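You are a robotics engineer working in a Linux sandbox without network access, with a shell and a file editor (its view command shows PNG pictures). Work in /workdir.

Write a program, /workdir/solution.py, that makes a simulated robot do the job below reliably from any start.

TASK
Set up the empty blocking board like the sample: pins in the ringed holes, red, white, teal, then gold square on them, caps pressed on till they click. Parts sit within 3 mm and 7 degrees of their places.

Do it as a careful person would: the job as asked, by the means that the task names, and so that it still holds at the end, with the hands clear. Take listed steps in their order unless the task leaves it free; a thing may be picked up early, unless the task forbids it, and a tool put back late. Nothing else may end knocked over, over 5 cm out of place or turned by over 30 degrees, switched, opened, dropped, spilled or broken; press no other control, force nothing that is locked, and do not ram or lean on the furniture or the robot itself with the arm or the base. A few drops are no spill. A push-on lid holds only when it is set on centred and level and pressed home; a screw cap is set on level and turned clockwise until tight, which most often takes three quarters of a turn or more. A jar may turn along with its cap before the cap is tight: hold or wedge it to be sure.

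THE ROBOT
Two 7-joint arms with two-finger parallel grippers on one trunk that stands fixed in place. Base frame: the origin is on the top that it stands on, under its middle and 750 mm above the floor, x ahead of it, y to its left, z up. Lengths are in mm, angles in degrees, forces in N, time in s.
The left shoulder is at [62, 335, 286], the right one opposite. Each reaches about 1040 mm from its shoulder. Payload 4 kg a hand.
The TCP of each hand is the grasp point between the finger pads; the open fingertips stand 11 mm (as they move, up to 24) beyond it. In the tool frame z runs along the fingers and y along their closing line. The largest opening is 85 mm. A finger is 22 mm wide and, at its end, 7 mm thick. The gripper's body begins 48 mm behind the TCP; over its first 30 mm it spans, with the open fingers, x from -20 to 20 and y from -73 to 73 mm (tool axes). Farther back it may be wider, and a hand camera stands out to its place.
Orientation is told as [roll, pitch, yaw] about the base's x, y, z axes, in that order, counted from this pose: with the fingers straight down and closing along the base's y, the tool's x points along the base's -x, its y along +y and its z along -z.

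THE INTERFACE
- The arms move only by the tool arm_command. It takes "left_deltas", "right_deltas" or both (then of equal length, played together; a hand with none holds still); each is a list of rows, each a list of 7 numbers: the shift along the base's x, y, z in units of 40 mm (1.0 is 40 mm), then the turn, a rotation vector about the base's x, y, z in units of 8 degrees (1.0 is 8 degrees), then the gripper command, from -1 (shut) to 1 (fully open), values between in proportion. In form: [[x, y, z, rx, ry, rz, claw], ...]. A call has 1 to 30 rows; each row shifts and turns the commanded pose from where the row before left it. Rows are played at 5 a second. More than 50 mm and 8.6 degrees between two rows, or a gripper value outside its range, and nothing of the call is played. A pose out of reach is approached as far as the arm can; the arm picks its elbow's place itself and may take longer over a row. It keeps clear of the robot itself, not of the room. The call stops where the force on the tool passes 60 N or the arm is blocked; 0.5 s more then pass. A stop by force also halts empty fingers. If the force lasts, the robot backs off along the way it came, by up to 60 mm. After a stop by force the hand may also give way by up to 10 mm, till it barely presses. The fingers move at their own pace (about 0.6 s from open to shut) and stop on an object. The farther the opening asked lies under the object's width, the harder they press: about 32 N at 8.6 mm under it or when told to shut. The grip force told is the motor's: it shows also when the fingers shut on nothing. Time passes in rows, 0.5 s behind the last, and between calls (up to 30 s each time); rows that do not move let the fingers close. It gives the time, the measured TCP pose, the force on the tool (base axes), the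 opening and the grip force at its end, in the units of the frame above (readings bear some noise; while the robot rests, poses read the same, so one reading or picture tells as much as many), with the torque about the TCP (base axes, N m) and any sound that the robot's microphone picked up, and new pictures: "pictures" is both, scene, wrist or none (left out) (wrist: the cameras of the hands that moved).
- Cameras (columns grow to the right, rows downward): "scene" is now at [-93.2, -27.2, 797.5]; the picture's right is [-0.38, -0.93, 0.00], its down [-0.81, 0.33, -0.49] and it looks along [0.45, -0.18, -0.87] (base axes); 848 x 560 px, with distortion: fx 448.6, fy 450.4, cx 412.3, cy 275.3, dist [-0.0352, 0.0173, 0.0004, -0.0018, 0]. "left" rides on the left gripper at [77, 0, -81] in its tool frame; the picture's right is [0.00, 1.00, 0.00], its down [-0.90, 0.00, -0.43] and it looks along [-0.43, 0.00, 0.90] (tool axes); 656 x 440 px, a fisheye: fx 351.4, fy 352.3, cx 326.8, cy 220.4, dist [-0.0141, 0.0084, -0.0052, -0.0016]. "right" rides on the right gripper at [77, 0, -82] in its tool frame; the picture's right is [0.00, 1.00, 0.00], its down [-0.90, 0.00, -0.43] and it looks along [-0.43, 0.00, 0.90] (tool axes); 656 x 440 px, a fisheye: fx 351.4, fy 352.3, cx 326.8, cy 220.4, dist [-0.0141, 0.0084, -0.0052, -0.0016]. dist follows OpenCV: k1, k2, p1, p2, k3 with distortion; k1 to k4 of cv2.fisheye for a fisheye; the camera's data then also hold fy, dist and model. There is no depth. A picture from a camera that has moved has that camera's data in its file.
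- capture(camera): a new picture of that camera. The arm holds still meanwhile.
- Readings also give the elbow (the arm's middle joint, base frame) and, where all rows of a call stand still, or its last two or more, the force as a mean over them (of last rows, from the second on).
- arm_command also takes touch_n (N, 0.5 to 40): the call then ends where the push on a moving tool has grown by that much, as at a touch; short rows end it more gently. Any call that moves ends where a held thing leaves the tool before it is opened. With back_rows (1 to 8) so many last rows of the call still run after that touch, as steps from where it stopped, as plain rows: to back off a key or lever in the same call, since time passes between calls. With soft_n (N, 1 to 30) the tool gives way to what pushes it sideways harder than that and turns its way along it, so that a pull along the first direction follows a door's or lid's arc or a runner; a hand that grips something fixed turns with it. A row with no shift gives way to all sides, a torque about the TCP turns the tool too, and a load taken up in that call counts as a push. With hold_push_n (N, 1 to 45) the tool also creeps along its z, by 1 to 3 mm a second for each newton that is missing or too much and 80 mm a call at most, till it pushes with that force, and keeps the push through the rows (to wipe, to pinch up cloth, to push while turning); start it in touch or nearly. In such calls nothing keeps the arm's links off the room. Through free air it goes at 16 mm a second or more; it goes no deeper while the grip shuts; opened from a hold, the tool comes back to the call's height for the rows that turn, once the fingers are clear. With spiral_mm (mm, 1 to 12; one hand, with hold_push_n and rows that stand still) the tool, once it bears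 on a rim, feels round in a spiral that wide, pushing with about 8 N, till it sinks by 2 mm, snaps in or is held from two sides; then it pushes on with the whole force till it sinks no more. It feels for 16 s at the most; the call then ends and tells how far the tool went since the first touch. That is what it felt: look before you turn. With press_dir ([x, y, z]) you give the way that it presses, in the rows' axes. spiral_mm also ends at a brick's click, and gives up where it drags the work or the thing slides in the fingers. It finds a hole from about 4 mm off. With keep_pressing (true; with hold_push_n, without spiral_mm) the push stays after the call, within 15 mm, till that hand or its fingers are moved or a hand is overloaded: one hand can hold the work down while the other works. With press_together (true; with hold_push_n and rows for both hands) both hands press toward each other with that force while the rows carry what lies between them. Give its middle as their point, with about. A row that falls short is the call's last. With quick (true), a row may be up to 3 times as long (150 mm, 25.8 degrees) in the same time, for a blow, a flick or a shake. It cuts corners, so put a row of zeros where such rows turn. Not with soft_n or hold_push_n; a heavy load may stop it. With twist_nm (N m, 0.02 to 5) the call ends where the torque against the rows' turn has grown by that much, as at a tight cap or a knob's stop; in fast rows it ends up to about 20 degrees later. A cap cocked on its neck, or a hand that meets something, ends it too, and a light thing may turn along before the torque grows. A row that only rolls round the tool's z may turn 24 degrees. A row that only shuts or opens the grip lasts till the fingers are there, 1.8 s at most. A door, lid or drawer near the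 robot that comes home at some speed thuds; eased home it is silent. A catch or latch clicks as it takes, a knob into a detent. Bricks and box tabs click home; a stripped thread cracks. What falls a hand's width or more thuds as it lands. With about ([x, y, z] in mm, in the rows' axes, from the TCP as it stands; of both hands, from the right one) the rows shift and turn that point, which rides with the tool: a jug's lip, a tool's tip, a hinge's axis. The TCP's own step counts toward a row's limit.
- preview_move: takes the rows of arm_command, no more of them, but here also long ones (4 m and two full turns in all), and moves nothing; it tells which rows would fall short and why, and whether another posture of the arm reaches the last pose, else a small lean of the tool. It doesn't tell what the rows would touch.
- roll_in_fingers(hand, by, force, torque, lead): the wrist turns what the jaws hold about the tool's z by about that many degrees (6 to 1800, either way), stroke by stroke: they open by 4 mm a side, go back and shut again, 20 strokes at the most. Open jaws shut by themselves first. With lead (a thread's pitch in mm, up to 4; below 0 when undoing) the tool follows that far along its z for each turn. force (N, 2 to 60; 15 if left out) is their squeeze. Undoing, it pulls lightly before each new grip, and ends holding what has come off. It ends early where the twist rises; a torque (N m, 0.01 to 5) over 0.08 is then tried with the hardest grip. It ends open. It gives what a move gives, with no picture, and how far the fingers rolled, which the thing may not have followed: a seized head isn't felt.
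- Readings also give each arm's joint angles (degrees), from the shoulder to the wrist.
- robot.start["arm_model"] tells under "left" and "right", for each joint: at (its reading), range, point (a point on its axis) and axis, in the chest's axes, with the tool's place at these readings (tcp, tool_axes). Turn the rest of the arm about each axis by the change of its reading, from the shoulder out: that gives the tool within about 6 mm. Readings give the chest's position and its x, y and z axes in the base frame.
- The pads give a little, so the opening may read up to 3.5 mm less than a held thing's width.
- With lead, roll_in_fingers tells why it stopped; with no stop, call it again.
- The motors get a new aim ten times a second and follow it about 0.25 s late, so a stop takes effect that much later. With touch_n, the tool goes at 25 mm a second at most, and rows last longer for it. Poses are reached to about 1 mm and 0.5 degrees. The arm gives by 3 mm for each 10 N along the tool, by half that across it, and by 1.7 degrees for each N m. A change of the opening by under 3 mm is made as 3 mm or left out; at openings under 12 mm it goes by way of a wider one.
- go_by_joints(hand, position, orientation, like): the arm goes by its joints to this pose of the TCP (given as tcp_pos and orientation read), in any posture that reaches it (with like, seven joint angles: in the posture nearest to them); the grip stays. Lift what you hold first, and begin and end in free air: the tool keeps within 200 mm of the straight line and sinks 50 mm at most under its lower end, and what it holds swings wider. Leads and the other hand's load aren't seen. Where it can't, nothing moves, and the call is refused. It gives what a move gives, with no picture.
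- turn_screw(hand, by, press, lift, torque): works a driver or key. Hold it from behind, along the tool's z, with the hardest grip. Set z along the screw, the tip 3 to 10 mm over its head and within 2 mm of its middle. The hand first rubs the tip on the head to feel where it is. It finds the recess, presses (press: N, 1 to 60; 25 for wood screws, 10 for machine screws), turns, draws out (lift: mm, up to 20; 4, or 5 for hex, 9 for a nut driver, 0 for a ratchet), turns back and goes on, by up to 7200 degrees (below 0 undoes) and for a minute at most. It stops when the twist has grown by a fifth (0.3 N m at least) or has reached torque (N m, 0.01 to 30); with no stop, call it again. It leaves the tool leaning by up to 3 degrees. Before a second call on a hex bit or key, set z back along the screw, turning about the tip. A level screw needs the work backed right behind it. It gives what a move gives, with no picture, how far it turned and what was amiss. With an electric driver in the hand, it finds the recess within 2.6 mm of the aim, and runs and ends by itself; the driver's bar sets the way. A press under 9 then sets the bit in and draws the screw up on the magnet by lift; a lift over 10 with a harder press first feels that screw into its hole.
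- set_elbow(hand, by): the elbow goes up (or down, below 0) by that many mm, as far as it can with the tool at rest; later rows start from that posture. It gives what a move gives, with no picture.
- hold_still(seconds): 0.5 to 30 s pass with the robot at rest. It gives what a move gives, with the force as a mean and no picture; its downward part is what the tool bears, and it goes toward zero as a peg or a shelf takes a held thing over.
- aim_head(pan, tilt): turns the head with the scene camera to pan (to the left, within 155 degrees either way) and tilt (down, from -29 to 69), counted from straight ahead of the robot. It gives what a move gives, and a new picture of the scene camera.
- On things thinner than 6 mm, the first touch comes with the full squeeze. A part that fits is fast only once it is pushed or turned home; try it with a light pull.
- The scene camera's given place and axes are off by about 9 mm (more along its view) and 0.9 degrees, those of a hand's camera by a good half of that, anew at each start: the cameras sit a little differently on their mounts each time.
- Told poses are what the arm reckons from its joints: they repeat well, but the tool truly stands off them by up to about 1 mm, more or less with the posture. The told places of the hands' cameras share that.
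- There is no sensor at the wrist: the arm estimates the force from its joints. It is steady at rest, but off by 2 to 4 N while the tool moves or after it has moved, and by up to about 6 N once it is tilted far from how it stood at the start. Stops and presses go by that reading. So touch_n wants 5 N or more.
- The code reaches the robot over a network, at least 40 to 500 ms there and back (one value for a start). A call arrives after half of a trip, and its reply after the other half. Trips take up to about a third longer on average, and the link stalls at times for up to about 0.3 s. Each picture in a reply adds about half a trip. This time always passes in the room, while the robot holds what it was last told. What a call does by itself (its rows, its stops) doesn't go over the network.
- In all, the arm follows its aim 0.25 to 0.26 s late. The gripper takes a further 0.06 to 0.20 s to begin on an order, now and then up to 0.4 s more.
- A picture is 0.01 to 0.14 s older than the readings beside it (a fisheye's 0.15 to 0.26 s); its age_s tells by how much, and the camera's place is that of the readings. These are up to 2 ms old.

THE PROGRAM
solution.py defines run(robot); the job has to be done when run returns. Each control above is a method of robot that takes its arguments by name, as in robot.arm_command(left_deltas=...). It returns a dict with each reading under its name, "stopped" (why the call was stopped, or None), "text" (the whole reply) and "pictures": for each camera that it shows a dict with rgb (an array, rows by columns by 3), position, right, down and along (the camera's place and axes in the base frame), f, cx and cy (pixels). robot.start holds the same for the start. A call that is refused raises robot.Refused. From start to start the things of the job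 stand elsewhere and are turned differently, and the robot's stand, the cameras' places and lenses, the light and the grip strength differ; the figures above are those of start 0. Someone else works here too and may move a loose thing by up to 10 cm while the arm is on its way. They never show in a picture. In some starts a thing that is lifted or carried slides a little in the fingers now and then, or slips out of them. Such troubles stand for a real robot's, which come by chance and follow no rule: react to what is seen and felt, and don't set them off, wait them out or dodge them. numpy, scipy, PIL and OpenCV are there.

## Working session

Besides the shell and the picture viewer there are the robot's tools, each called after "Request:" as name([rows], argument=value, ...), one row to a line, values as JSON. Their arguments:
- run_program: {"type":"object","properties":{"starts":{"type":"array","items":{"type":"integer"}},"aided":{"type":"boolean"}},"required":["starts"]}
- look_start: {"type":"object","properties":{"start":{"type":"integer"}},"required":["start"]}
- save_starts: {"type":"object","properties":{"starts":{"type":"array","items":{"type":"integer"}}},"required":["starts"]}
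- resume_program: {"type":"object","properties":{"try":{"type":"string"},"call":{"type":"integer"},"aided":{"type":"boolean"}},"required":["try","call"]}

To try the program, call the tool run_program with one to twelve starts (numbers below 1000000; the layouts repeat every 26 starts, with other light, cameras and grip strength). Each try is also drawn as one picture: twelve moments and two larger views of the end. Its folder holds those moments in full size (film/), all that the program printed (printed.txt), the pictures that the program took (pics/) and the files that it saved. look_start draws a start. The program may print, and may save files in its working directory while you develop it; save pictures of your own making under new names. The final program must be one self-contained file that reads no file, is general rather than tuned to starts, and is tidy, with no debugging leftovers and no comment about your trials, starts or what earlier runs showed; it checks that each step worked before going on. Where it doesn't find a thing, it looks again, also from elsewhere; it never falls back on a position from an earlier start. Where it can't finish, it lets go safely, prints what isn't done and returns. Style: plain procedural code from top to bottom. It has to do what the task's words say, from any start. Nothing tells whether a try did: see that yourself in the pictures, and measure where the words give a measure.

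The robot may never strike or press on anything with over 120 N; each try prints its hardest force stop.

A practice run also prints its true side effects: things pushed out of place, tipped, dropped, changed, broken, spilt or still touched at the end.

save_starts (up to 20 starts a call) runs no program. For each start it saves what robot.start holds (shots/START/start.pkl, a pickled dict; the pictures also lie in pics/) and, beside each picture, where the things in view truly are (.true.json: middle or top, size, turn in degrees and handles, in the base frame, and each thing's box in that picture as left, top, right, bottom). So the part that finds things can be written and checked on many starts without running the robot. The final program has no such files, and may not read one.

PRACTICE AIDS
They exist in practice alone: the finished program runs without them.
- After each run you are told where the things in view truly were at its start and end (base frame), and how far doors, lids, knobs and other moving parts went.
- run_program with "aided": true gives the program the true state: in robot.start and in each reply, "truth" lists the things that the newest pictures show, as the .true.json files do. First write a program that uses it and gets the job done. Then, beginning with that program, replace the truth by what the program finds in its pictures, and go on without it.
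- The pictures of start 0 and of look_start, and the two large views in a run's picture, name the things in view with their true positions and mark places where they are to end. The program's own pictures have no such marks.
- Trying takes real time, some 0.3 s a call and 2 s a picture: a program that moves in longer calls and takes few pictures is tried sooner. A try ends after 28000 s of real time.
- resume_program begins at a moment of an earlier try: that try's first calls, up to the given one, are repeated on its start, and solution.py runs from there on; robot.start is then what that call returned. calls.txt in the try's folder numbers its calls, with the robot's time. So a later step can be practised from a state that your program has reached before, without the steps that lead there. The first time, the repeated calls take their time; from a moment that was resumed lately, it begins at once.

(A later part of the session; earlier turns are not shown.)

Request:
run_program(starts=[725,726,727,728,729,730,731,732,733,734,735,736], aided=false)

```text
start 725: the program ran to its end; ended at 796 s after 505 calls; force stops 0; side effects: none; picture: runs/039_start725/film.png
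truly, at the start (base frame, mm): blocking board middle [415.0, -233.0, 11.0], turned 114.0 degrees; blocking pin middle [466.0, -96.0, 36.0], turned 51.0 degrees; blocking pin middle [494.0, -62.0, 36.0], turned 51.0 degrees; blocking pin middle [523.0, -27.0, 36.0], turned 51.0 degrees; blocking pin middle [551.0, 8.0, 36.0], turned 51.0 degrees; granny square middle [234.0, -349.0, 19.0], turned 39.0 degrees; granny square middle [360.0, -363.0, 19.0], turned 39.0 degrees; granny square middle [290.0, -419.0, 19.0], turned 39.0 degrees; granny square middle [304.0, -293.0, 19.0], turned 39.0 degrees; pin cap middle [642.0, -77.0, 7.0], turned -130.0 degrees; pin cap middle [659.0, -24.0, 7.0], turned -139.0 degrees; pin cap middle [516.0, -180.0, 7.0], turned -66.0 degrees; pin cap middle [589.0, -190.0, 7.0], turned 5.0 degrees; rubber stamp middle [382.0, 28.0, 39.0], turned 45.0 degrees; pin rack middle [509.0, -44.0, 10.0], turned 51.0 degrees; kitchen scale tare button middle [559.0, 197.0, 19.0], slid to -0.0 (shut 0.0, open 2.0)
truly, at the end (base frame, mm): blocking board middle [417.0, -234.0, 11.0], turned 114.0 degrees; blocking pin middle [442.0, -243.0, 38.0], turned 63.0 degrees; blocking pin middle [407.0, -258.0, 38.0], turned 50.0 degrees; blocking pin middle [426.0, -208.0, 38.0], turned 51.0 degrees; blocking pin middle [391.0, -224.0, 38.0], turned 56.0 degrees; granny square middle [417.0, -234.0, 25.0], turned 115.0 degrees; granny square middle [417.0, -234.0, 31.0], turned 24.0 degrees; granny square middle [418.0, -234.0, 37.0], turned 25.0 degrees; granny square middle [417.0, -233.0, 43.0], turned 25.0 degrees; pin cap middle [426.0, -208.0, 69.0], turned 134.0 degrees; pin cap middle [391.0, -224.0, 69.0], turned 10.0 degrees; pin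 cap middle [442.0, -243.0, 69.0], turned 131.0 degrees; pin cap middle [407.0, -258.0, 69.0], turned 98.0 degrees; drying stand middle [297.0, -356.0, 8.0], turned 39.0 degrees; pin rack middle [507.0, -46.0, 10.0], turned 51.0 degrees; zero key middle [260.0, -72.0, 25.0], slid to -0.0 (shut 0.0, open 2.0)
truly, parts that move: kitchen scale tare button slides from 0 (shut) to 2 (open) mm: -0 at the start, -0 to -0 on the way, -0 at the end; zero key slides from 0 (shut) to 2 (open) mm: -0 at the start, -0 to -0 on the way, -0 at the end; count key slides from 0 (shut) to 2 (open) mm: -0 at the start, -0 to -0 on the way, -0 at the end; press lever turns from 0 (shut) to 65 (open) degrees: -0 at the start, -0 to -0 on the way, -0 at the end
Trying again: the pin had slid in the fingers.
Trying again: the cap no longer lies there.
Done: the board is set up like the sample.

start 726: the program ran to its end; ended at 778 s after 516 calls; force stops 0; side effects: none; picture: runs/039_start726/film.png
truly, at the start (base frame, mm): blocking board middle [407.0, -200.0, 11.0], turned 147.0 degrees; blocking pin middle [446.0, -87.0, 36.0], turned 45.0 degrees; blocking pin middle [478.0, -56.0, 36.0], turned 45.0 degrees; blocking pin middle [510.0, -24.0, 36.0], turned 45.0 degrees; blocking pin middle [542.0, 7.0, 36.0], turned 45.0 degrees; granny square middle [238.0, -319.0, 19.0], turned 26.0 degrees; granny square middle [358.0, -361.0, 19.0], turned 26.0 degrees; granny square middle [277.0, -400.0, 19.0], turned 26.0 degrees; granny square middle [318.0, -280.0, 19.0], turned 26.0 degrees; pin cap middle [529.0, -109.0, 7.0], turned -19.0 degrees; pin cap middle [234.0, -187.0, 7.0], turned 159.0 degrees; pin cap middle [612.0, 5.0, 7.0], turned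 8.0 degrees; pin cap middle [304.0, -103.0, 7.0], turned 33.0 degrees; pin rack middle [494.0, -40.0, 10.0], turned 45.0 degrees; kitchen scale tare button middle [559.0, 197.0, 19.0], slid to -0.0 (shut 0.0, open 2.0); rubber stamp middle [382.0, 28.0, 39.0], turned 45.0 degrees
truly, at the end (base frame, mm): blocking board middle [408.0, -200.0, 11.0], turned 147.0 degrees; blocking pin middle [413.0, -226.0, 38.0], turned 29.0 degrees; blocking pin middle [434.0, -194.0, 38.0], turned 44.0 degrees; blocking pin middle [381.0, -206.0, 38.0], turned 45.0 degrees; blocking pin middle [402.0, -174.0, 38.0], turned 45.0 degrees; granny square middle [408.0, -199.0, 25.0], turned 148.0 degrees; granny square middle [408.0, -200.0, 31.0], turned 58.0 degrees; granny square middle [408.0, -200.0, 37.0], turned -32.0 degrees; granny square middle [408.0, -199.0, 43.0], turned 58.0 degrees; pin cap middle [434.0, -194.0, 69.0], turned 52.0 degrees; pin cap middle [402.0, -174.0, 69.0], turned 105.0 degrees; pin cap middle [381.0, -206.0, 69.0], turned 98.0 degrees; pin cap middle [413.0, -226.0, 70.0], turned 137.0 degrees; zero key middle [260.0, -72.0, 25.0], slid to -0.0 (shut 0.0, open 2.0); pin rack middle [494.0, -39.0, 10.0], turned 44.0 degrees; count key middle [232.0, -100.0, 25.0], slid to -0.0 (shut 0.0, open 2.0)
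truly, parts that move: kitchen scale tare button slides from 0 (shut) to 2 (open) mm: -0 at the start, -0 to -0 on the way, -0 at the end; zero key slides from 0 (shut) to 2 (open) mm: -0 at the start, -0 to -0 on the way, -0 at the end; count key slides from 0 (shut) to 2 (open) mm: -0 at the start, -0 to -0 on the way, -0 at the end; press lever turns from 0 (shut) to 65 (open) degrees: -0 at the start, -0 to -0 on the way, -0 at the end
Trying again: the cap is not in the hand.
Done: the board is set up like the sample.

start 727: the program ran to its end; ended at 875 s after 488 calls; force stops 0; side effects: none; picture: runs/039_start727/film.png
truly, at the start (base frame, mm): blocking board middle [372.0, -162.0, 11.0], turned 55.0 degrees; blocking pin middle [489.0, -116.0, 36.0], turned 31.0 degrees; blocking pin middle [527.0, -93.0, 36.0], turned 31.0 degrees; blocking pin middle [566.0, -69.0, 36.0], turned 31.0 degrees; blocking pin middle [604.0, -46.0, 36.0], turned 31.0 degrees; granny square middle [257.0, -366.0, 19.0], turned 42.0 degrees; granny square middle [384.0, -373.0, 19.0], turned 42.0 degrees; granny square middle [317.0, -433.0, 19.0], turned 42.0 degrees; granny square middle [323.0, -306.0, 19.0], turned 42.0 degrees; pin cap middle [471.0, -227.0, 7.0], turned 77.0 degrees; pin cap middle [250.0, -212.0, 7.0], turned -41.0 degrees; pin cap middle [430.0, -44.0, 7.0], turned -167.0 degrees; pin cap middle [586.0, 72.0, 7.0], turned -32.0 degrees; rubber stamp middle [382.0, 28.0, 39.0], turned 45.0 degrees; zero key middle [260.0, -72.0, 25.0], slid to -0.0 (shut 0.0, open 2.0); index card middle [290.0, 120.0, 0.0], turned 135.0 degrees
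truly, at the end (base frame, mm): blocking board middle [372.0, -163.0, 11.0], turned 55.0 degrees; blocking pin middle [376.0, -190.0, 38.0], turned 28.0 degrees; blocking pin middle [398.0, -158.0, 38.0], turned 31.0 degrees; blocking pin middle [345.0, -168.0, 38.0], turned 28.0 degrees; blocking pin middle [367.0, -137.0, 38.0], turned 30.0 degrees; granny square middle [372.0, -163.0, 25.0], turned 146.0 degrees; granny square middle [372.0, -163.0, 31.0], turned -34.0 degrees; granny square middle [372.0, -163.0, 37.0], turned 147.0 degrees; granny square middle [372.0, -163.0, 43.0], turned 56.0 degrees; pin cap middle [376.0, -190.0, 69.0], turned 148.0 degrees; pin cap middle [345.0, -168.0, 70.0], turned 147.0 degrees; pin cap middle [398.0, -158.0, 69.0], turned 48.0 degrees; pin cap middle [367.0, -137.0, 69.0], turned 149.0 degrees; zero key middle [260.0, -72.0, 25.0], slid to -0.0 (shut 0.0, open 2.0); count key middle [232.0, -100.0, 25.0], slid to -0.0 (shut 0.0, open 2.0); row counter middle [233.0, -78.0, 12.0], turned 45.0 degrees
truly, parts that move: zero key slides from 0 (shut) to 2 (open) mm: -0 at the start, -0 to -0 on the way, -0 at the end; count key slides from 0 (shut) to 2 (open) mm: -0 at the start, -0 to -0 on the way, -0 at the end; kitchen scale tare button slides from 0 (shut) to 2 (open) mm: -0 at the start, -0 to -0 on the way, -0 at the end; press lever turns from 0 (shut) to 65 (open) degrees: -0 at the start, -0 to -0 on the way, -0 at the end
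Trying again: the cap does not lie on the rack as it was laid.
Done: the board is set up like the sample.

start 728: the program ran to its end; ended at 830 s after 467 calls; force stops 0; side effects: none; picture: runs/039_start728/film.png
truly, at the start (base frame, mm): blocking board middle [412.0, -201.0, 11.0], turned -132.0 degrees; blocking pin middle [465.0, -52.0, 36.0], turned 13.0 degrees; blocking pin middle [509.0, -42.0, 36.0], turned 13.0 degrees; blocking pin middle [553.0, -31.0, 36.0], turned 13.0 degrees; blocking pin middle [596.0, -21.0, 36.0], turned 13.0 degrees; granny square middle [245.0, -388.0, 19.0], turned 50.0 degrees; granny square middle [372.0, -377.0, 19.0], turned 50.0 degrees; granny square middle [314.0, -446.0, 19.0], turned 50.0 degrees; granny square middle [303.0, -319.0, 19.0], turned 50.0 degrees; pin cap middle [510.0, -177.0, 7.0], turned -140.0 degrees; pin cap middle [272.0, -143.0, 7.0], turned -117.0 degrees; pin cap middle [255.0, -189.0, 7.0], turned 52.0 degrees; pin cap middle [501.0, -289.0, 7.0], turned 95.0 degrees; rubber stamp middle [382.0, 28.0, 39.0], turned 45.0 degrees; zero key middle [260.0, -72.0, 25.0], slid to -0.0 (shut 0.0, open 2.0); count key middle [232.0, -100.0, 25.0], slid to -0.0 (shut 0.0, open 2.0)
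truly, at the end (base frame, mm): blocking board middle [412.0, -202.0, 11.0], turned -132.0 degrees; blocking pin middle [413.0, -229.0, 38.0], turned 14.0 degrees; blocking pin middle [439.0, -201.0, 38.0], turned 13.0 degrees; blocking pin middle [385.0, -204.0, 38.0], turned 14.0 degrees; blocking pin middle [411.0, -176.0, 38.0], turned 13.0 degrees; granny square middle [412.0, -202.0, 25.0], turned 48.0 degrees; granny square middle [413.0, -202.0, 31.0], turned -42.0 degrees; granny square middle [413.0, -202.0, 37.0], turned 47.0 degrees; granny square middle [413.0, -202.0, 43.0], turned 48.0 degrees; pin cap middle [413.0, -229.0, 69.0], turned 104.0 degrees; pin cap middle [385.0, -204.0, 69.0], turned 105.0 degrees; pin cap middle [411.0, -176.0, 69.0], turned 139.0 degrees; pin cap middle [439.0, -201.0, 69.0], turned 139.0 degrees; zero key middle [260.0, -72.0, 25.0], slid to -0.0 (shut 0.0, open 2.0); count key middle [232.0, -100.0, 25.0], slid to -0.0 (shut 0.0, open 2.0); pin rack middle [529.0, -37.0, 10.0], turned 13.0 degrees
truly, parts that move: zero key slides from 0 (shut) to 2 (open) mm: -0 at the start, -0 to -0 on the way, -0 at the end; count key slides from 0 (shut) to 2 (open) mm: -0 at the start, -0 to -0 on the way, -0 at the end; kitchen scale tare button slides from 0 (shut) to 2 (open) mm: -0 at the start, -0 to -0 on the way, -0 at the end; press lever turns from 0 (shut) to 65 (open) degrees: -0 at the start, -0 to -0 on the way, -0 at the end
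Done: the board is set up like the sample.

start 729: the program ran to its end; ended at 1336 s after 697 calls; force stops 0; side effects: none; picture: runs/039_start729/film.png
truly, at the start (base frame, mm): blocking board middle [401.0, -162.0, 11.0], turned 23.0 degrees; blocking pin middle [506.0, -68.0, 36.0], turned 31.0 degrees; blocking pin middle [545.0, -45.0, 36.0], turned 31.0 degrees; blocking pin middle [583.0, -22.0, 36.0], turned 31.0 degrees; blocking pin middle [622.0, 2.0, 36.0], turned 31.0 degrees; granny square middle [232.0, -386.0, 19.0], turned 60.0 degrees; granny square middle [355.0, -354.0, 19.0], turned 60.0 degrees; granny square middle [310.0, -432.0, 19.0], turned 60.0 degrees; granny square middle [277.0, -309.0, 19.0], turned 60.0 degrees; pin cap middle [447.0, -299.0, 7.0], turned 66.0 degrees; pin cap middle [436.0, -18.0, 7.0], turned -99.0 degrees; pin cap middle [672.0, 66.0, 7.0], turned -5.0 degrees; pin cap middle [702.0, -29.0, 7.0], turned -80.0 degrees; rubber stamp middle [382.0, 28.0, 39.0], turned 45.0 degrees; pin rack middle [564.0, -33.0, 10.0], turned 31.0 degrees; kitchen scale tare button middle [559.0, 197.0, 19.0], slid to -0.0 (shut 0.0, open 2.0)
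truly, at the end (base frame, mm): blocking board middle [401.0, -162.0, 11.0], turned 23.0 degrees; blocking pin middle [426.0, -172.0, 38.0], turned 31.0 degrees; blocking pin middle [391.0, -187.0, 38.0], turned 31.0 degrees; blocking pin middle [412.0, -137.0, 38.0], turned 31.0 degrees; blocking pin middle [376.0, -152.0, 38.0], turned 31.0 degrees; granny square middle [402.0, -163.0, 25.0], turned 23.0 degrees; granny square middle [402.0, -162.0, 31.0], turned 112.0 degrees; granny square middle [402.0, -162.0, 37.0], turned 112.0 degrees; granny square middle [401.0, -162.0, 43.0], turned 22.0 degrees; pin cap middle [401.0, -320.0, 7.0], turned 144.0 degrees; pin cap middle [577.0, -40.0, 29.0], turned -15.0 degrees; pin cap middle [672.0, 66.0, 7.0], turned -5.0 degrees; pin cap middle [528.0, -56.0, 27.0], turned -167.0 degrees; pin rack middle [564.0, -33.0, 10.0], turned 31.0 degrees; rubber stamp middle [382.0, 28.0, 39.0], turned 45.0 degrees; kitchen scale tare button middle [559.0, 197.0, 19.0], slid to -0.0 (shut 0.0, open 2.0)
truly, parts that move: kitchen scale tare button slides from 0 (shut) to 2 (open) mm: -0 at the start, -0 to -0 on the way, -0 at the end; press lever turns from 0 (shut) to 65 (open) degrees: -0 at the start, -0 to -0 on the way, -0 at the end; zero key slides from 0 (shut) to 2 (open) mm: -0 at the start, -0 to -0 on the way, -0 at the end; count key slides from 0 (shut) to 2 (open) mm: -0 at the start, -0 to -0 on the way, -0 at the end
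Trying again: the cap no longer lies there.
Trying again: the cap is not in the hand.
Trying again: the cap does not lie the right way.
Trying again: the cap does not lie the right way.
Trying again: the cap does not lie the right way.
Trying again: the cap does not lie the right way.
Trying again: the cap does not lie the right way.
Not done: cap 1, cap 2, cap 3, cap 4, the last check (the cap does not lie the right way).

start 730: the program ran to its end; ended at 842 s after 465 calls; force stops 0; side effects: none; picture: runs/039_start730/film.png
truly, at the start (base frame, mm): blocking board middle [466.0, -252.0, 11.0], turned 24.0 degrees; blocking pin middle [474.0, -60.0, 36.0], turned 30.0 degrees; blocking pin middle [513.0, -37.0, 36.0], turned 30.0 degrees; blocking pin middle [552.0, -15.0, 36.0], turned 30.0 degrees; blocking pin middle [591.0, 8.0, 36.0], turned 30.0 degrees; granny square middle [236.0, -362.0, 19.0], turned 63.0 degrees; granny square middle [357.0, -322.0, 19.0], turned 63.0 degrees; granny square middle [317.0, -403.0, 19.0], turned 63.0 degrees; granny square middle [277.0, -282.0, 19.0], turned 63.0 degrees; pin cap middle [392.0, -170.0, 7.0], turned 105.0 degrees; pin cap middle [332.0, -114.0, 7.0], turned 150.0 degrees; pin cap middle [587.0, -78.0, 7.0], turned -94.0 degrees; pin cap middle [610.0, -128.0, 7.0], turned -118.0 degrees; pin rack middle [532.0, -26.0, 10.0], turned 30.0 degrees; rubber stamp middle [382.0, 28.0, 39.0], turned 45.0 degrees; drying stand middle [297.0, -342.0, 8.0], turned 63.0 degrees
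truly, at the end (base frame, mm): blocking board middle [466.0, -252.0, 11.0], turned 24.0 degrees; blocking pin middle [457.0, -277.0, 38.0], turned 30.0 degrees; blocking pin middle [476.0, -227.0, 38.0], turned 30.0 degrees; blocking pin middle [441.0, -243.0, 38.0], turned 30.0 degrees; granny square middle [466.0, -252.0, 25.0], turned 24.0 degrees; granny square middle [467.0, -252.0, 31.0], turned 24.0 degrees; granny square middle [467.0, -252.0, 37.0], turned 24.0 degrees; granny square middle [467.0, -252.0, 43.0], turned 114.0 degrees; pin cap middle [457.0, -277.0, 69.0], turned 67.0 degrees; pin cap middle [491.0, -262.0, 69.0], turned 95.0 degrees; pin cap middle [476.0, -227.0, 69.0], turned 91.0 degrees; pin cap middle [441.0, -243.0, 69.0], turned 96.0 degrees; drying stand middle [297.0, -342.0, 8.0], turned 63.0 degrees; pin rack middle [533.0, -26.0, 10.0], turned 30.0 degrees; zero key middle [260.0, -72.0, 25.0], slid to -0.0 (shut 0.0, open 2.0); count key middle [232.0, -100.0, 25.0], slid to -0.0 (shut 0.0, open 2.0)
truly, parts that move: press lever turns from 0 (shut) to 65 (open) degrees: -0 at the start, -0 to -0 on the way, -0 at the end; zero key slides from 0 (shut) to 2 (open) mm: -0 at the start, -0 to -0 on the way, -0 at the end; kitchen scale tare button slides from 0 (shut) to 2 (open) mm: -0 at the start, -0 to -0 on the way, -0 at the end; count key slides from 0 (shut) to 2 (open) mm: -0 at the start, -0 to -0 on the way, -0 at the end
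Done: the board is set up like the sample.

start 731: the program ran to its end; ended at 717 s after 474 calls; force stops 0; side effects: none; picture: runs/039_start731/film.png
truly, at the start (base frame, mm): blocking board middle [385.0, -194.0, 11.0], turned -42.0 degrees; blocking pin middle [541.0, -97.0, 36.0], turned 61.0 degrees; blocking pin middle [563.0, -58.0, 36.0], turned 61.0 degrees; blocking pin middle [585.0, -19.0, 36.0], turned 61.0 degrees; blocking pin middle [607.0, 20.0, 36.0], turned 61.0 degrees; granny square middle [192.0, -369.0, 19.0], turned 59.0 degrees; granny square middle [315.0, -337.0, 19.0], turned 59.0 degrees; granny square middle [269.0, -415.0, 19.0], turned 59.0 degrees; granny square middle [238.0, -291.0, 19.0], turned 59.0 degrees; pin cap middle [414.0, 80.0, 7.0], turned -179.0 degrees; pin cap middle [709.0, 74.0, 7.0], turned 86.0 degrees; pin cap middle [284.0, -32.0, 7.0], turned 40.0 degrees; pin cap middle [418.0, -93.0, 7.0], turned -55.0 degrees; kitchen scale tare button middle [559.0, 197.0, 19.0], slid to -0.0 (shut 0.0, open 2.0); rubber stamp middle [382.0, 28.0, 39.0], turned 45.0 degrees; pin rack middle [574.0, -39.0, 10.0], turned 61.0 degrees
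truly, at the end (base frame, mm): blocking board middle [385.0, -194.0, 11.0], turned -42.0 degrees; blocking pin middle [412.0, -192.0, 38.0], turned 60.0 degrees; blocking pin middle [387.0, -221.0, 38.0], turned 60.0 degrees; blocking pin middle [384.0, -167.0, 38.0], turned 60.0 degrees; blocking pin middle [359.0, -195.0, 38.0], turned 61.0 degrees; granny square middle [386.0, -194.0, 25.0], turned 47.0 degrees; granny square middle [386.0, -194.0, 31.0], turned 139.0 degrees; granny square middle [386.0, -194.0, 37.0], turned 139.0 degrees; granny square middle [386.0, -194.0, 43.0], turned 139.0 degrees; pin cap middle [359.0, -195.0, 69.0], turned 143.0 degrees; pin cap middle [384.0, -167.0, 70.0], turned 110.0 degrees; pin cap middle [412.0, -192.0, 69.0], turned 108.0 degrees; pin cap middle [387.0, -221.0, 69.0], turned 143.0 degrees; zero key middle [260.0, -72.0, 25.0], slid to -0.0 (shut 0.0, open 2.0); count key middle [232.0, -100.0, 25.0], slid to -0.0 (shut 0.0, open 2.0); row counter middle [233.0, -78.0, 12.0], turned 45.0 degrees
truly, parts that move: kitchen scale tare button slides from 0 (shut) to 2 (open) mm: -0 at the start, -0 to -0 on the way, -0 at the end; press lever turns from 0 (shut) to 65 (open) degrees: -0 at the start, -0 to -0 on the way, -0 at the end; zero key slides from 0 (shut) to 2 (open) mm: -0 at the start, -0 to -0 on the way, -0 at the end; count key slides from 0 (shut) to 2 (open) mm: -0 at the start, -0 to -0 on the way, -0 at the end
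Done: the board is set up like the sample.

start 732: the program ran to its end; ended at 795 s after 493 calls; force stops 0; side effects: none; picture: runs/039_start732/film.png
truly, at the start (base frame, mm): blocking board middle [424.0, -184.0, 11.0], turned 90.0 degrees; blocking pin middle [538.0, -115.0, 36.0], turned 30.0 degrees; blocking pin middle [577.0, -93.0, 36.0], turned 30.0 degrees; blocking pin middle [616.0, -70.0, 36.0], turned 30.0 degrees; blocking pin middle [655.0, -47.0, 36.0], turned 30.0 degrees; granny square middle [193.0, -358.0, 19.0], turned 61.0 degrees; granny square middle [315.0, -323.0, 19.0], turned 61.0 degrees; granny square middle [271.0, -401.0, 19.0], turned 61.0 degrees; granny square middle [236.0, -279.0, 19.0], turned 61.0 degrees; pin cap middle [423.0, -37.0, 7.0], turned -92.0 degrees; pin cap middle [348.0, -61.0, 7.0], turned -72.0 degrees; pin cap middle [451.0, -304.0, 7.0], turned 133.0 degrees; pin cap middle [537.0, -254.0, 7.0], turned -92.0 degrees; rubber stamp middle [382.0, 28.0, 39.0], turned 45.0 degrees; pin rack middle [597.0, -81.0, 10.0], turned 30.0 degrees; kitchen scale tare button middle [559.0, 197.0, 19.0], slid to -0.0 (shut 0.0, open 2.0)
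truly, at the end (base frame, mm): blocking board middle [425.0, -184.0, 11.0], turned 90.0 degrees; blocking pin middle [443.0, -203.0, 38.0], turned 30.0 degrees; blocking pin middle [405.0, -203.0, 38.0], turned 30.0 degrees; blocking pin middle [444.0, -165.0, 38.0], turned 30.0 degrees; blocking pin middle [406.0, -165.0, 38.0], turned 30.0 degrees; granny square middle [425.0, -184.0, 25.0], turned 0.0 degrees; granny square middle [425.0, -184.0, 31.0], turned 0.0 degrees; granny square middle [425.0, -184.0, 37.0], turned 90.0 degrees; granny square middle [425.0, -184.0, 43.0], turned -1.0 degrees; pin cap middle [444.0, -165.0, 69.0], turned 106.0 degrees; pin cap middle [405.0, -203.0, 69.0], turned 107.0 degrees; pin cap middle [406.0, -165.0, 69.0], turned 16.0 degrees; pin cap middle [443.0, -203.0, 69.0], turned 107.0 degrees; zero key middle [260.0, -72.0, 25.0], slid to -0.0 (shut 0.0, open 2.0); count key middle [232.0, -100.0, 25.0], slid to -0.0 (shut 0.0, open 2.0); rubber stamp middle [382.0, 28.0, 39.0], turned 45.0 degrees
truly, parts that move: kitchen scale tare button slides from 0 (shut) to 2 (open) mm: -0 at the start, -0 to -0 on the way, -0 at the end; press ram slides from 0 (shut) to 24 (open) mm: -0 at the start, -0 to -0 on the way, -0 at the end; zero key slides from 0 (shut) to 2 (open) mm: -0 at the start, -0 to -0 on the way, -0 at the end; count key slides from 0 (shut) to 2 (open) mm: -0 at the start, -0 to -0 on the way, -0 at the end; press lever turns from 0 (shut) to 65 (open) degrees: -0 at the start, -0 to -0 on the way, -0 at the end
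Trying again: the cap no longer lies there.
Done: the board is set up like the sample.

start 733: the program ran to its end; ended at 824 s after 471 calls; force stops 0; side effects: none; picture: runs/039_start733/film.png
truly, at the start (base frame, mm): blocking board middle [365.0, -173.0, 11.0], turned -84.0 degrees; blocking pin middle [494.0, -103.0, 36.0], turned 22.0 degrees; blocking pin middle [535.0, -86.0, 36.0], turned 22.0 degrees; blocking pin middle [577.0, -69.0, 36.0], turned 22.0 degrees; blocking pin middle [618.0, -52.0, 36.0], turned 22.0 degrees; granny square middle [175.0, -372.0, 19.0], turned 56.0 degrees; granny square middle [299.0, -346.0, 19.0], turned 56.0 degrees; granny square middle [250.0, -421.0, 19.0], turned 56.0 degrees; granny square middle [224.0, -297.0, 19.0], turned 56.0 degrees; pin cap middle [733.0, 20.0, 7.0], turned -78.0 degrees; pin cap middle [634.0, 33.0, 7.0], turned 9.0 degrees; pin cap middle [524.0, 86.0, 7.0], turned 10.0 degrees; pin cap middle [674.0, 1.0, 7.0], turned 139.0 degrees; pin rack middle [556.0, -77.0, 10.0], turned 22.0 degrees; rubber stamp middle [382.0, 28.0, 39.0], turned 45.0 degrees; kitchen scale tare button middle [559.0, 197.0, 19.0], slid to -0.0 (shut 0.0, open 2.0)
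truly, at the end (base frame, mm): blocking board middle [366.0, -173.0, 11.0], turned -84.0 degrees; blocking pin middle [386.0, -190.0, 38.0], turned 22.0 degrees; blocking pin middle [349.0, -194.0, 38.0], turned 22.0 degrees; blocking pin middle [383.0, -152.0, 38.0], turned 35.0 degrees; blocking pin middle [345.0, -156.0, 38.0], turned 12.0 degrees; granny square middle [367.0, -173.0, 25.0], turned 6.0 degrees; granny square middle [367.0, -173.0, 31.0], turned 6.0 degrees; granny square middle [367.0, -173.0, 37.0], turned 6.0 degrees; granny square middle [367.0, -173.0, 43.0], turned 6.0 degrees; pin cap middle [345.0, -156.0, 69.0], turned 112.0 degrees; pin cap middle [349.0, -194.0, 69.0], turned 147.0 degrees; pin cap middle [387.0, -190.0, 69.0], turned 112.0 degrees; pin cap middle [383.0, -152.0, 69.0], turned 110.0 degrees; zero key middle [260.0, -72.0, 25.0], slid to -0.0 (shut 0.0, open 2.0); count key middle [232.0, -100.0, 25.0], slid to -0.0 (shut 0.0, open 2.0); row counter middle [233.0, -78.0, 12.0], turned 45.0 degrees
truly, parts that move: kitchen scale tare button slides from 0 (shut) to 2 (open) mm: -0 at the start, -0 to -0 on the way, -0 at the end; press ram slides from 0 (shut) to 24 (open) mm: -0 at the start, -0 to -0 on the way, -0 at the end; zero key slides from 0 (shut) to 2 (open) mm: -0 at the start, -0 to -0 on the way, -0 at the end; count key slides from 0 (shut) to 2 (open) mm: -0 at the start, -0 to -0 on the way, -0 at the end; press lever turns from 0 (shut) to 65 (open) degrees: -0 at the start, -0 to -0 on the way, -0 at the end
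Trying again: the pin is not in the hand.
Done: the board is set up like the sample.

start 734: the program ran to its end; ended at 818 s after 487 calls; force stops 0; side effects: none; picture: runs/039_start734/film.png
truly, at the start (base frame, mm): blocking board middle [435.0, -237.0, 11.0], turned -78.0 degrees; blocking pin middle [488.0, -18.0, 36.0], turned 33.0 degrees; blocking pin middle [526.0, 6.0, 36.0], turned 33.0 degrees; blocking pin middle [564.0, 31.0, 36.0], turned 33.0 degrees; blocking pin middle [602.0, 55.0, 36.0], turned 33.0 degrees; granny square middle [219.0, -392.0, 19.0], turned 81.0 degrees; granny square middle [322.0, -317.0, 19.0], turned 81.0 degrees; granny square middle [307.0, -406.0, 19.0], turned 81.0 degrees; granny square middle [233.0, -303.0, 19.0], turned 81.0 degrees; pin cap middle [314.0, -53.0, 7.0], turned -49.0 degrees; pin cap middle [331.0, -161.0, 7.0], turned -117.0 degrees; pin cap middle [354.0, -29.0, 7.0], turned 131.0 degrees; pin cap middle [626.0, -4.0, 7.0], turned -13.0 degrees; pin rack middle [545.0, 18.0, 10.0], turned 33.0 degrees; drying stand middle [270.0, -354.0, 8.0], turned 81.0 degrees; rubber stamp middle [382.0, 28.0, 39.0], turned 45.0 degrees
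truly, at the end (base frame, mm): blocking board middle [436.0, -237.0, 11.0], turned -78.0 degrees; blocking pin middle [458.0, -252.0, 38.0], turned 33.0 degrees; blocking pin middle [450.0, -214.0, 38.0], turned 33.0 degrees; blocking pin middle [413.0, -222.0, 38.0], turned 7.0 degrees; granny square middle [436.0, -236.0, 25.0], turned 12.0 degrees; granny square middle [436.0, -237.0, 31.0], turned 102.0 degrees; granny square middle [436.0, -237.0, 37.0], turned 102.0 degrees; granny square middle [436.0, -236.0, 43.0], turned 12.0 degrees; pin cap middle [421.0, -259.0, 69.0], turned 97.0 degrees; pin cap middle [458.0, -252.0, 69.0], turned 133.0 degrees; pin cap middle [450.0, -214.0, 69.0], turned 97.0 degrees; pin cap middle [413.0, -222.0, 69.0], turned 131.0 degrees; drying stand middle [270.0, -354.0, 8.0], turned 81.0 degrees; zero key middle [260.0, -72.0, 25.0], slid to -0.0 (shut 0.0, open 2.0); count key middle [232.0, -100.0, 25.0], slid to -0.0 (shut 0.0, open 2.0); row counter middle [233.0, -78.0, 12.0], turned 45.0 degrees
truly, parts that move: press lever turns from 0 (shut) to 65 (open) degrees: -0 at the start, -0 to -0 on the way, -0 at the end; zero key slides from 0 (shut) to 2 (open) mm: -0 at the start, -0 to -0 on the way, -0 at the end; count key slides from 0 (shut) to 2 (open) mm: -0 at the start, -0 to -0 on the way, -0 at the end; kitchen scale tare button slides from 0 (shut) to 2 (open) mm: -0 at the start, -0 to -0 on the way, -0 at the end
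Done: the board is set up like the sample.

start 735: the program ran to its end; ended at 922 s after 558 calls; force stops 0; side effects: none; picture: runs/039_start735/film.png
truly, at the start (base frame, mm): blocking board middle [395.0, -221.0, 11.0], turned -17.0 degrees; blocking pin middle [469.0, -50.0, 36.0], turned 49.0 degrees; blocking pin middle [498.0, -16.0, 36.0], turned 49.0 degrees; blocking pin middle [528.0, 18.0, 36.0], turned 49.0 degrees; blocking pin middle [558.0, 51.0, 36.0], turned 49.0 degrees; granny square middle [208.0, -401.0, 19.0], turned 60.0 degrees; granny square middle [331.0, -368.0, 19.0], turned 60.0 degrees; granny square middle [286.0, -446.0, 19.0], turned 60.0 degrees; granny square middle [253.0, -323.0, 19.0], turned 60.0 degrees; pin cap middle [479.0, -151.0, 7.0], turned 82.0 degrees; pin cap middle [615.0, -161.0, 7.0], turned 171.0 degrees; pin cap middle [657.0, -84.0, 7.0], turned -119.0 degrees; pin cap middle [529.0, -86.0, 7.0], turned -62.0 degrees; pin rack middle [513.0, 1.0, 10.0], turned 49.0 degrees; rubber stamp middle [382.0, 28.0, 39.0], turned 45.0 degrees; kitchen scale tare button middle [559.0, 197.0, 19.0], slid to -0.0 (shut 0.0, open 2.0)
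truly, at the end (base frame, mm): blocking board middle [395.0, -220.0, 11.0], turned -17.0 degrees; blocking pin middle [407.0, -244.0, 38.0], turned 48.0 degrees; blocking pin middle [418.0, -208.0, 38.0], turned 30.0 degrees; blocking pin middle [371.0, -233.0, 38.0], turned 49.0 degrees; blocking pin middle [382.0, -197.0, 38.0], turned 48.0 degrees; granny square middle [394.0, -221.0, 25.0], turned -17.0 degrees; granny square middle [395.0, -220.0, 31.0], turned -17.0 degrees; granny square middle [395.0, -220.0, 37.0], turned 72.0 degrees; granny square middle [395.0, -220.0, 43.0], turned -17.0 degrees; pin cap middle [407.0, -244.0, 69.0], turned 102.0 degrees; pin cap middle [371.0, -233.0, 69.0], turned 138.0 degrees; pin cap middle [382.0, -197.0, 70.0], turned 138.0 degrees; pin cap middle [419.0, -208.0, 70.0], turned 137.0 degrees; zero key middle [260.0, -72.0, 25.0], slid to -0.0 (shut 0.0, open 2.0); count key middle [232.0, -100.0, 25.0], slid to -0.0 (shut 0.0, open 2.0); row counter middle [233.0, -78.0, 12.0], turned 45.0 degrees
truly, parts that move: kitchen scale tare button slides from 0 (shut) to 2 (open) mm: -0 at the start, -0 to -0 on the way, -0 at the end; press lever turns from 0 (shut) to 65 (open) degrees: -0 at the start, -0 to -0 on the way, -0 at the end; zero key slides from 0 (shut) to 2 (open) mm: -0 at the start, -0 to -0 on the way, -0 at the end; count key slides from 0 (shut) to 2 (open) mm: -0 at the start, -0 to -0 on the way, -0 at the end
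Trying again: the cap does not lie the right way.
Done: the board is set up like the sample.

start 736: the program ran to its end; ended at 736 s after 463 calls; force stops 0; side effects: none; picture: runs/039_start736/film.png
truly, at the start (base frame, mm): blocking board middle [356.0, -164.0, 11.0], turned 48.0 degrees; blocking pin middle [452.0, -92.0, 36.0], turned 39.0 degrees; blocking pin middle [487.0, -64.0, 36.0], turned 39.0 degrees; blocking pin middle [522.0, -36.0, 36.0], turned 39.0 degrees; blocking pin middle [557.0, -8.0, 36.0], turned 39.0 degrees; granny square middle [192.0, -323.0, 19.0], turned 23.0 degrees; granny square middle [310.0, -372.0, 19.0], turned 23.0 degrees; granny square middle [227.0, -406.0, 19.0], turned 23.0 degrees; granny square middle [275.0, -289.0, 19.0], turned 23.0 degrees; pin cap middle [418.0, -348.0, 7.0], turned -80.0 degrees; pin cap middle [626.0, -169.0, 7.0], turned -130.0 degrees; pin cap middle [630.0, -1.0, 7.0], turned -54.0 degrees; pin cap middle [471.0, -256.0, 7.0], turned 46.0 degrees; pin rack middle [504.0, -50.0, 10.0], turned 39.0 degrees; rubber stamp middle [382.0, 28.0, 39.0], turned 45.0 degrees; kitchen scale tare button middle [559.0, 197.0, 19.0], slid to -0.0 (shut 0.0, open 2.0)
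truly, at the end (base frame, mm): blocking board middle [356.0, -164.0, 11.0], turned 48.0 degrees; blocking pin middle [357.0, -191.0, 38.0], turned 39.0 degrees; blocking pin middle [383.0, -162.0, 38.0], turned 39.0 degrees; blocking pin middle [329.0, -165.0, 38.0], turned 38.0 degrees; blocking pin middle [354.0, -137.0, 38.0], turned 39.0 degrees; granny square middle [357.0, -164.0, 25.0], turned 138.0 degrees; granny square middle [356.0, -163.0, 31.0], turned 48.0 degrees; granny square middle [357.0, -164.0, 37.0], turned 48.0 degrees; granny square middle [356.0, -163.0, 43.0], turned 48.0 degrees; pin cap middle [383.0, -162.0, 69.0], turned 147.0 degrees; pin cap middle [329.0, -165.0, 69.0], turned 114.0 degrees; pin cap middle [354.0, -137.0, 69.0], turned 148.0 degrees; pin cap middle [357.0, -191.0, 69.0], turned 149.0 degrees; zero key middle [260.0, -72.0, 25.0], slid to -0.0 (shut 0.0, open 2.0); count key middle [232.0, -100.0, 25.0], slid to -0.0 (shut 0.0, open 2.0); row counter middle [233.0, -78.0, 12.0], turned 45.0 degrees
truly, parts that move: kitchen scale tare button slides from 0 (shut) to 2 (open) mm: -0 at the start, -0 to -0 on the way, -0 at the end; press lever turns from 0 (shut) to 65 (open) degrees: -0 at the start, -0 to -0 on the way, -0 at the end; zero key slides from 0 (shut) to 2 (open) mm: -0 at the start, -0 to -0 on the way, -0 at the end; count key slides from 0 (shut) to 2 (open) mm: -0 at the start, -0 to -0 on the way, -0 at the end
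Done: the board is set up like the sample.
```

```bash
cd /workdir && cat > t41.py <<'E'
import glob,cv2,numpy as np,sys
def sheet(run,lo,hi,out,f=.33,cols=7):
    ims=[]
    for p in sorted(glob.glob(f'runs/{run}/pics/*right.png')):
        n=int(p.split('/')[-1][:3])
        if lo<=n<=hi:
            im=cv2.resize(cv2.imread(p),None,fx=f,fy=f,interpolation=cv2.INTER_AREA); cv2.putText(im,str(n),(3,14),0,.5,(0,255,255),2); ims.append(im)
    while len(ims)%cols: ims.append(ims[0]*0)
    cv2.imwrite(out,np.vstack([np.hstack(ims[i:i+cols]) for i in range(0,len(ims),cols)]))
if __name__=='__main__':
    sheet(sys.argv[1],int(sys.argv[2]),int(sys.argv[3]),'/tmp/a.png',float(sys.argv[4]),int(sys.argv[5]))
E
python t41.py 039_start729 280 500 .33 7; cat src/e_cap.py src/o_room.py
```

```text
# ---------------------------------------------------------------- the caps

CAP_R, CAP_HALF, CAP_SEATED = 7.0, 8.5, 69.5
CAP_RIMS = ((-8.5, 7.0), (5.0, 7.0), (8.5, 4.5))    # (place along the axis, radius), open end first
CAP_STEP, CAP_PATCH = 0.25, 60    # mm a point, and points from the middle to the edge, of a patch round a cap


def pinkness(rgb):
    """Above zero where the colour is that of a cap."""
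    r, g, b = np.moveaxis(np.asarray(rgb, np.float32), -1, 0)
    return np.minimum.reduce([(r - g) - 0.12 * r - 10, 1.5 * (b - g) - 0.06 * r - 6, 2 * (b - 0.47 * r)])


def cap_blobs(cam):
    """Middle pixel and area of each pink patch."""
    mask = (pinkness(cv2.GaussianBlur(cam['rgb'], (0, 0), 0.7)) > 0).astype(np.uint8)
    mask = cv2.morphologyEx(mask, cv2.MORPH_CLOSE, np.ones((3, 3), np.uint8))
    blobs = []
    for contour in cv2.findContours(mask, cv2.RETR_EXTERNAL, cv2.CHAIN_APPROX_NONE)[0]:
        m = cv2.moments(cv2.convexHull(contour))
        if m['m00'] >= 6:
            blobs.append((np.array([m['m10'], m['m01']]) / m['m00'], m['m00']))
    return blobs


def cap_evidence(rgb):
    """From 1 where a patch shows a cap's pink, over about 0 where it is burnt out, to -1 where it shows anything else."""
    r, g, b = np.moveaxis(cv2.GaussianBlur(np.nan_to_num(rgb), (0, 0), 0.8), -1, 0) + 1
    no_glow = np.maximum(r + 38 - 0.75 * ndimage.maximum_filter(r * (b > 0.96 * g), 13), r - 1.9 * g - 10)
    pink = np.minimum.reduce([(r - 1.12 * g - 14) / 8, (b - 0.96 * g) / 4, (b - 0.3 * r) / 4, no_glow / 10])
    gloss = np.minimum((g - 150) / 20, (b / g - 0.96) / 0.1)
    return np.clip(np.maximum(pink, gloss), -1, 1).astype(np.float32)


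def cap_silhouette(cam, middle, axis):
    """What a cap hides of a patch of the level plane through its middle."""
    side = unit(np.cross(axis, [0.6, 0.0, 0.8]))
    ring = circle(40) @ np.array([side, np.cross(axis, side)])
    lines = np.vstack([middle + along * axis + radius * ring for along, radius in CAP_RIMS]) - cam['eye']
    flat = (cam['eye'] + lines * (middle[2] - cam['eye'][2]) / lines[:, 2:] - middle)[:, :2] / CAP_STEP + CAP_PATCH
    patch = np.zeros((2 * CAP_PATCH + 1,) * 2, np.uint8)
    hull = cv2.convexHull(np.round(16 * flat).astype(np.int32))
    return cv2.fillConvexPoly(patch, hull, 255, cv2.LINE_AA, 4).astype(np.float32) / 255


def match_cap(cams, near, axes, reach):
    """The middle, within reach on its level, and the axis with which a cap fits the pictures best; and how well, up to 1."""
    half = reach + CAP_PATCH * CAP_STEP
    spots = placed([*near, 0], mesh(half, half, CAP_STEP))
    evidence = [cap_evidence(colours_at(cam, spots)) for cam in cams]
    spots = spots[CAP_PATCH:-CAP_PATCH, CAP_PATCH:-CAP_PATCH]
    fits = []
    for axis in axes:
        shapes = [cap_silhouette(cam, near, axis) for cam in cams]
        area = CAP_STEP ** 2 * sum(cv2.matchTemplate(seen, shape, cv2.TM_CCORR) for seen, shape in zip(evidence, shapes))
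        score = area - 0.03 * apart(spots, near) ** 2
        at = np.unravel_index(score.argmax(), score.shape)
        fits.append((score[at], spots[at], axis, area[at] / CAP_STEP ** 2 / np.sum(shapes)))
    return max(fits, key=lambda fit: fit[0])[1:]


def measure_cap(cams, near, yaws, reach):
    """The middle of a cap that lies in one of some ways or stands, and the way to its closed end; None if none shows."""
    middle, axis, share = match_cap(cams, near, [heading(yaw) for yaw in yaws] + [UP], reach)
    if not axis[2]:
        middle, axis, share = match_cap(cams, middle, [heading(bearing(axis) + k) for k in range(-6, 7, 2)], 2)
    print('cap', near, middle, bearing(axis), axis[2], share)
    return (middle, axis) if share > 0.3 else None


def shows_hole(cam, middle):
    """Whether a picture shows a hole in the upper end of an upright cap."""
    face = np.r_[middle + CAP_HALF * UP, 0]
    inner, outer = [np.median(colours_at(cam, placed(face, radius * circle(16)))[:, 0]) for radius in (1.5, 5.0)]
    return inner < 0.7 * outer


def crossing(cams, pixels):
    """The point nearest to the lines of sight through these pixels."""
    across = [np.eye(3) - np.outer(*[rays(cam, pixel)] * 2) for cam, pixel in zip(cams, pixels)]
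    return np.linalg.solve(sum(across), sum(a @ cam['eye'] for a, cam in zip(across, cams)))


# -------------------------------------------------------- room for the hand

def pin_tops():
    return placed(S['board'], CORNERS, PIN_TOP - BOARD_TOP)


def standing_pins():
    """The tops of the pins that are set, and of those that wait in the rack."""
    done = [k for k in range(4) if k not in S['open']]
    return np.vstack([pin_tops()[done], placed(S['rack'], SLOTS[len(done) + 1:], PIN_TOP - RACK_TOP)])


def hand_points():
    """Points on the outside of the hand and its camera, in the tool's frame."""
    points, spread = [], max(21.25 * (S['claw'] + 1), 11)
    for z in np.arange(20, -100, -8.0):
        wide, thick = np.interp(-z, [-24, 27, 70], [spread + 8, spread + 32, 67]), np.interp(-z, [0, 30, 70, 90], [12, 22, 24, 45])
        points += [(x, side * wide, z) for x in (-thick, 0, thick) for side in (-1, 1)]
        points += [(side * thick, y * wide, z) for y in (-0.5, 0.5) for side in (-1, 1) if z < 0]
    points += [EYE + [x, y, z] for x in (-22, 0, 22) for y in (-30, -10, 10, 30) for z in (-20, 20)]
    return np.array(points)


def is_table(rgb):
    return (rgb.max(-1) < 125) & (np.ptp(rgb, axis=-1) < 0.2 * rgb.max(-1) + 7)


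def crowding(poses):
    """For each pose, how many points of the hand lie where no picture has shown free air."""
    points = np.array([place + hand_points() @ tool_axes(attitude).T for place, attitude in poses])
    taken = points[..., 2] < TALLEST + 4
    known = np.zeros_like(taken)
    for cam in [cam for cam, _ in S['overviews'][-3:]] + S['views'][-4:]:
        pixels = project(cam, points)
        rgb = sample(cam['rgb'], pixels)
        shown = np.isfinite(rgb[..., 0]) & ~hidden_by_hand(cam, pixels)
        known |= shown
        taken &= ~(shown & (is_table(np.nan_to_num(rgb)) | (pinkness(np.nan_to_num(rgb)) > 0)))
    for frame, half in ((S['rack'], RACK_HALF), (S['board'], np.array([BOARD_HALF] * 2))):
        over = within(frame, points, half + 12)
        taken = np.where(over, within(frame, points, half) & (points[..., 2] < frame[2]), taken & known)
    for top in standing_pins():
        taken |= (apart(points, top) < 17) & (points[..., 2] < TALLEST + 2)
    return taken.sum(-1)


def within(frame, points, half):
    local = (points - frame[:3]) @ np.array([heading(frame[3]), heading(frame[3] + 90)]).T
    return (np.abs(local) < half).all(-1)


def roomiest(plans):
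    counts = crowding([poses[0] for _, poses in plans])
    return best_plan([(cost + count, poses) for (cost, poses), count in zip(plans, counts)])
```

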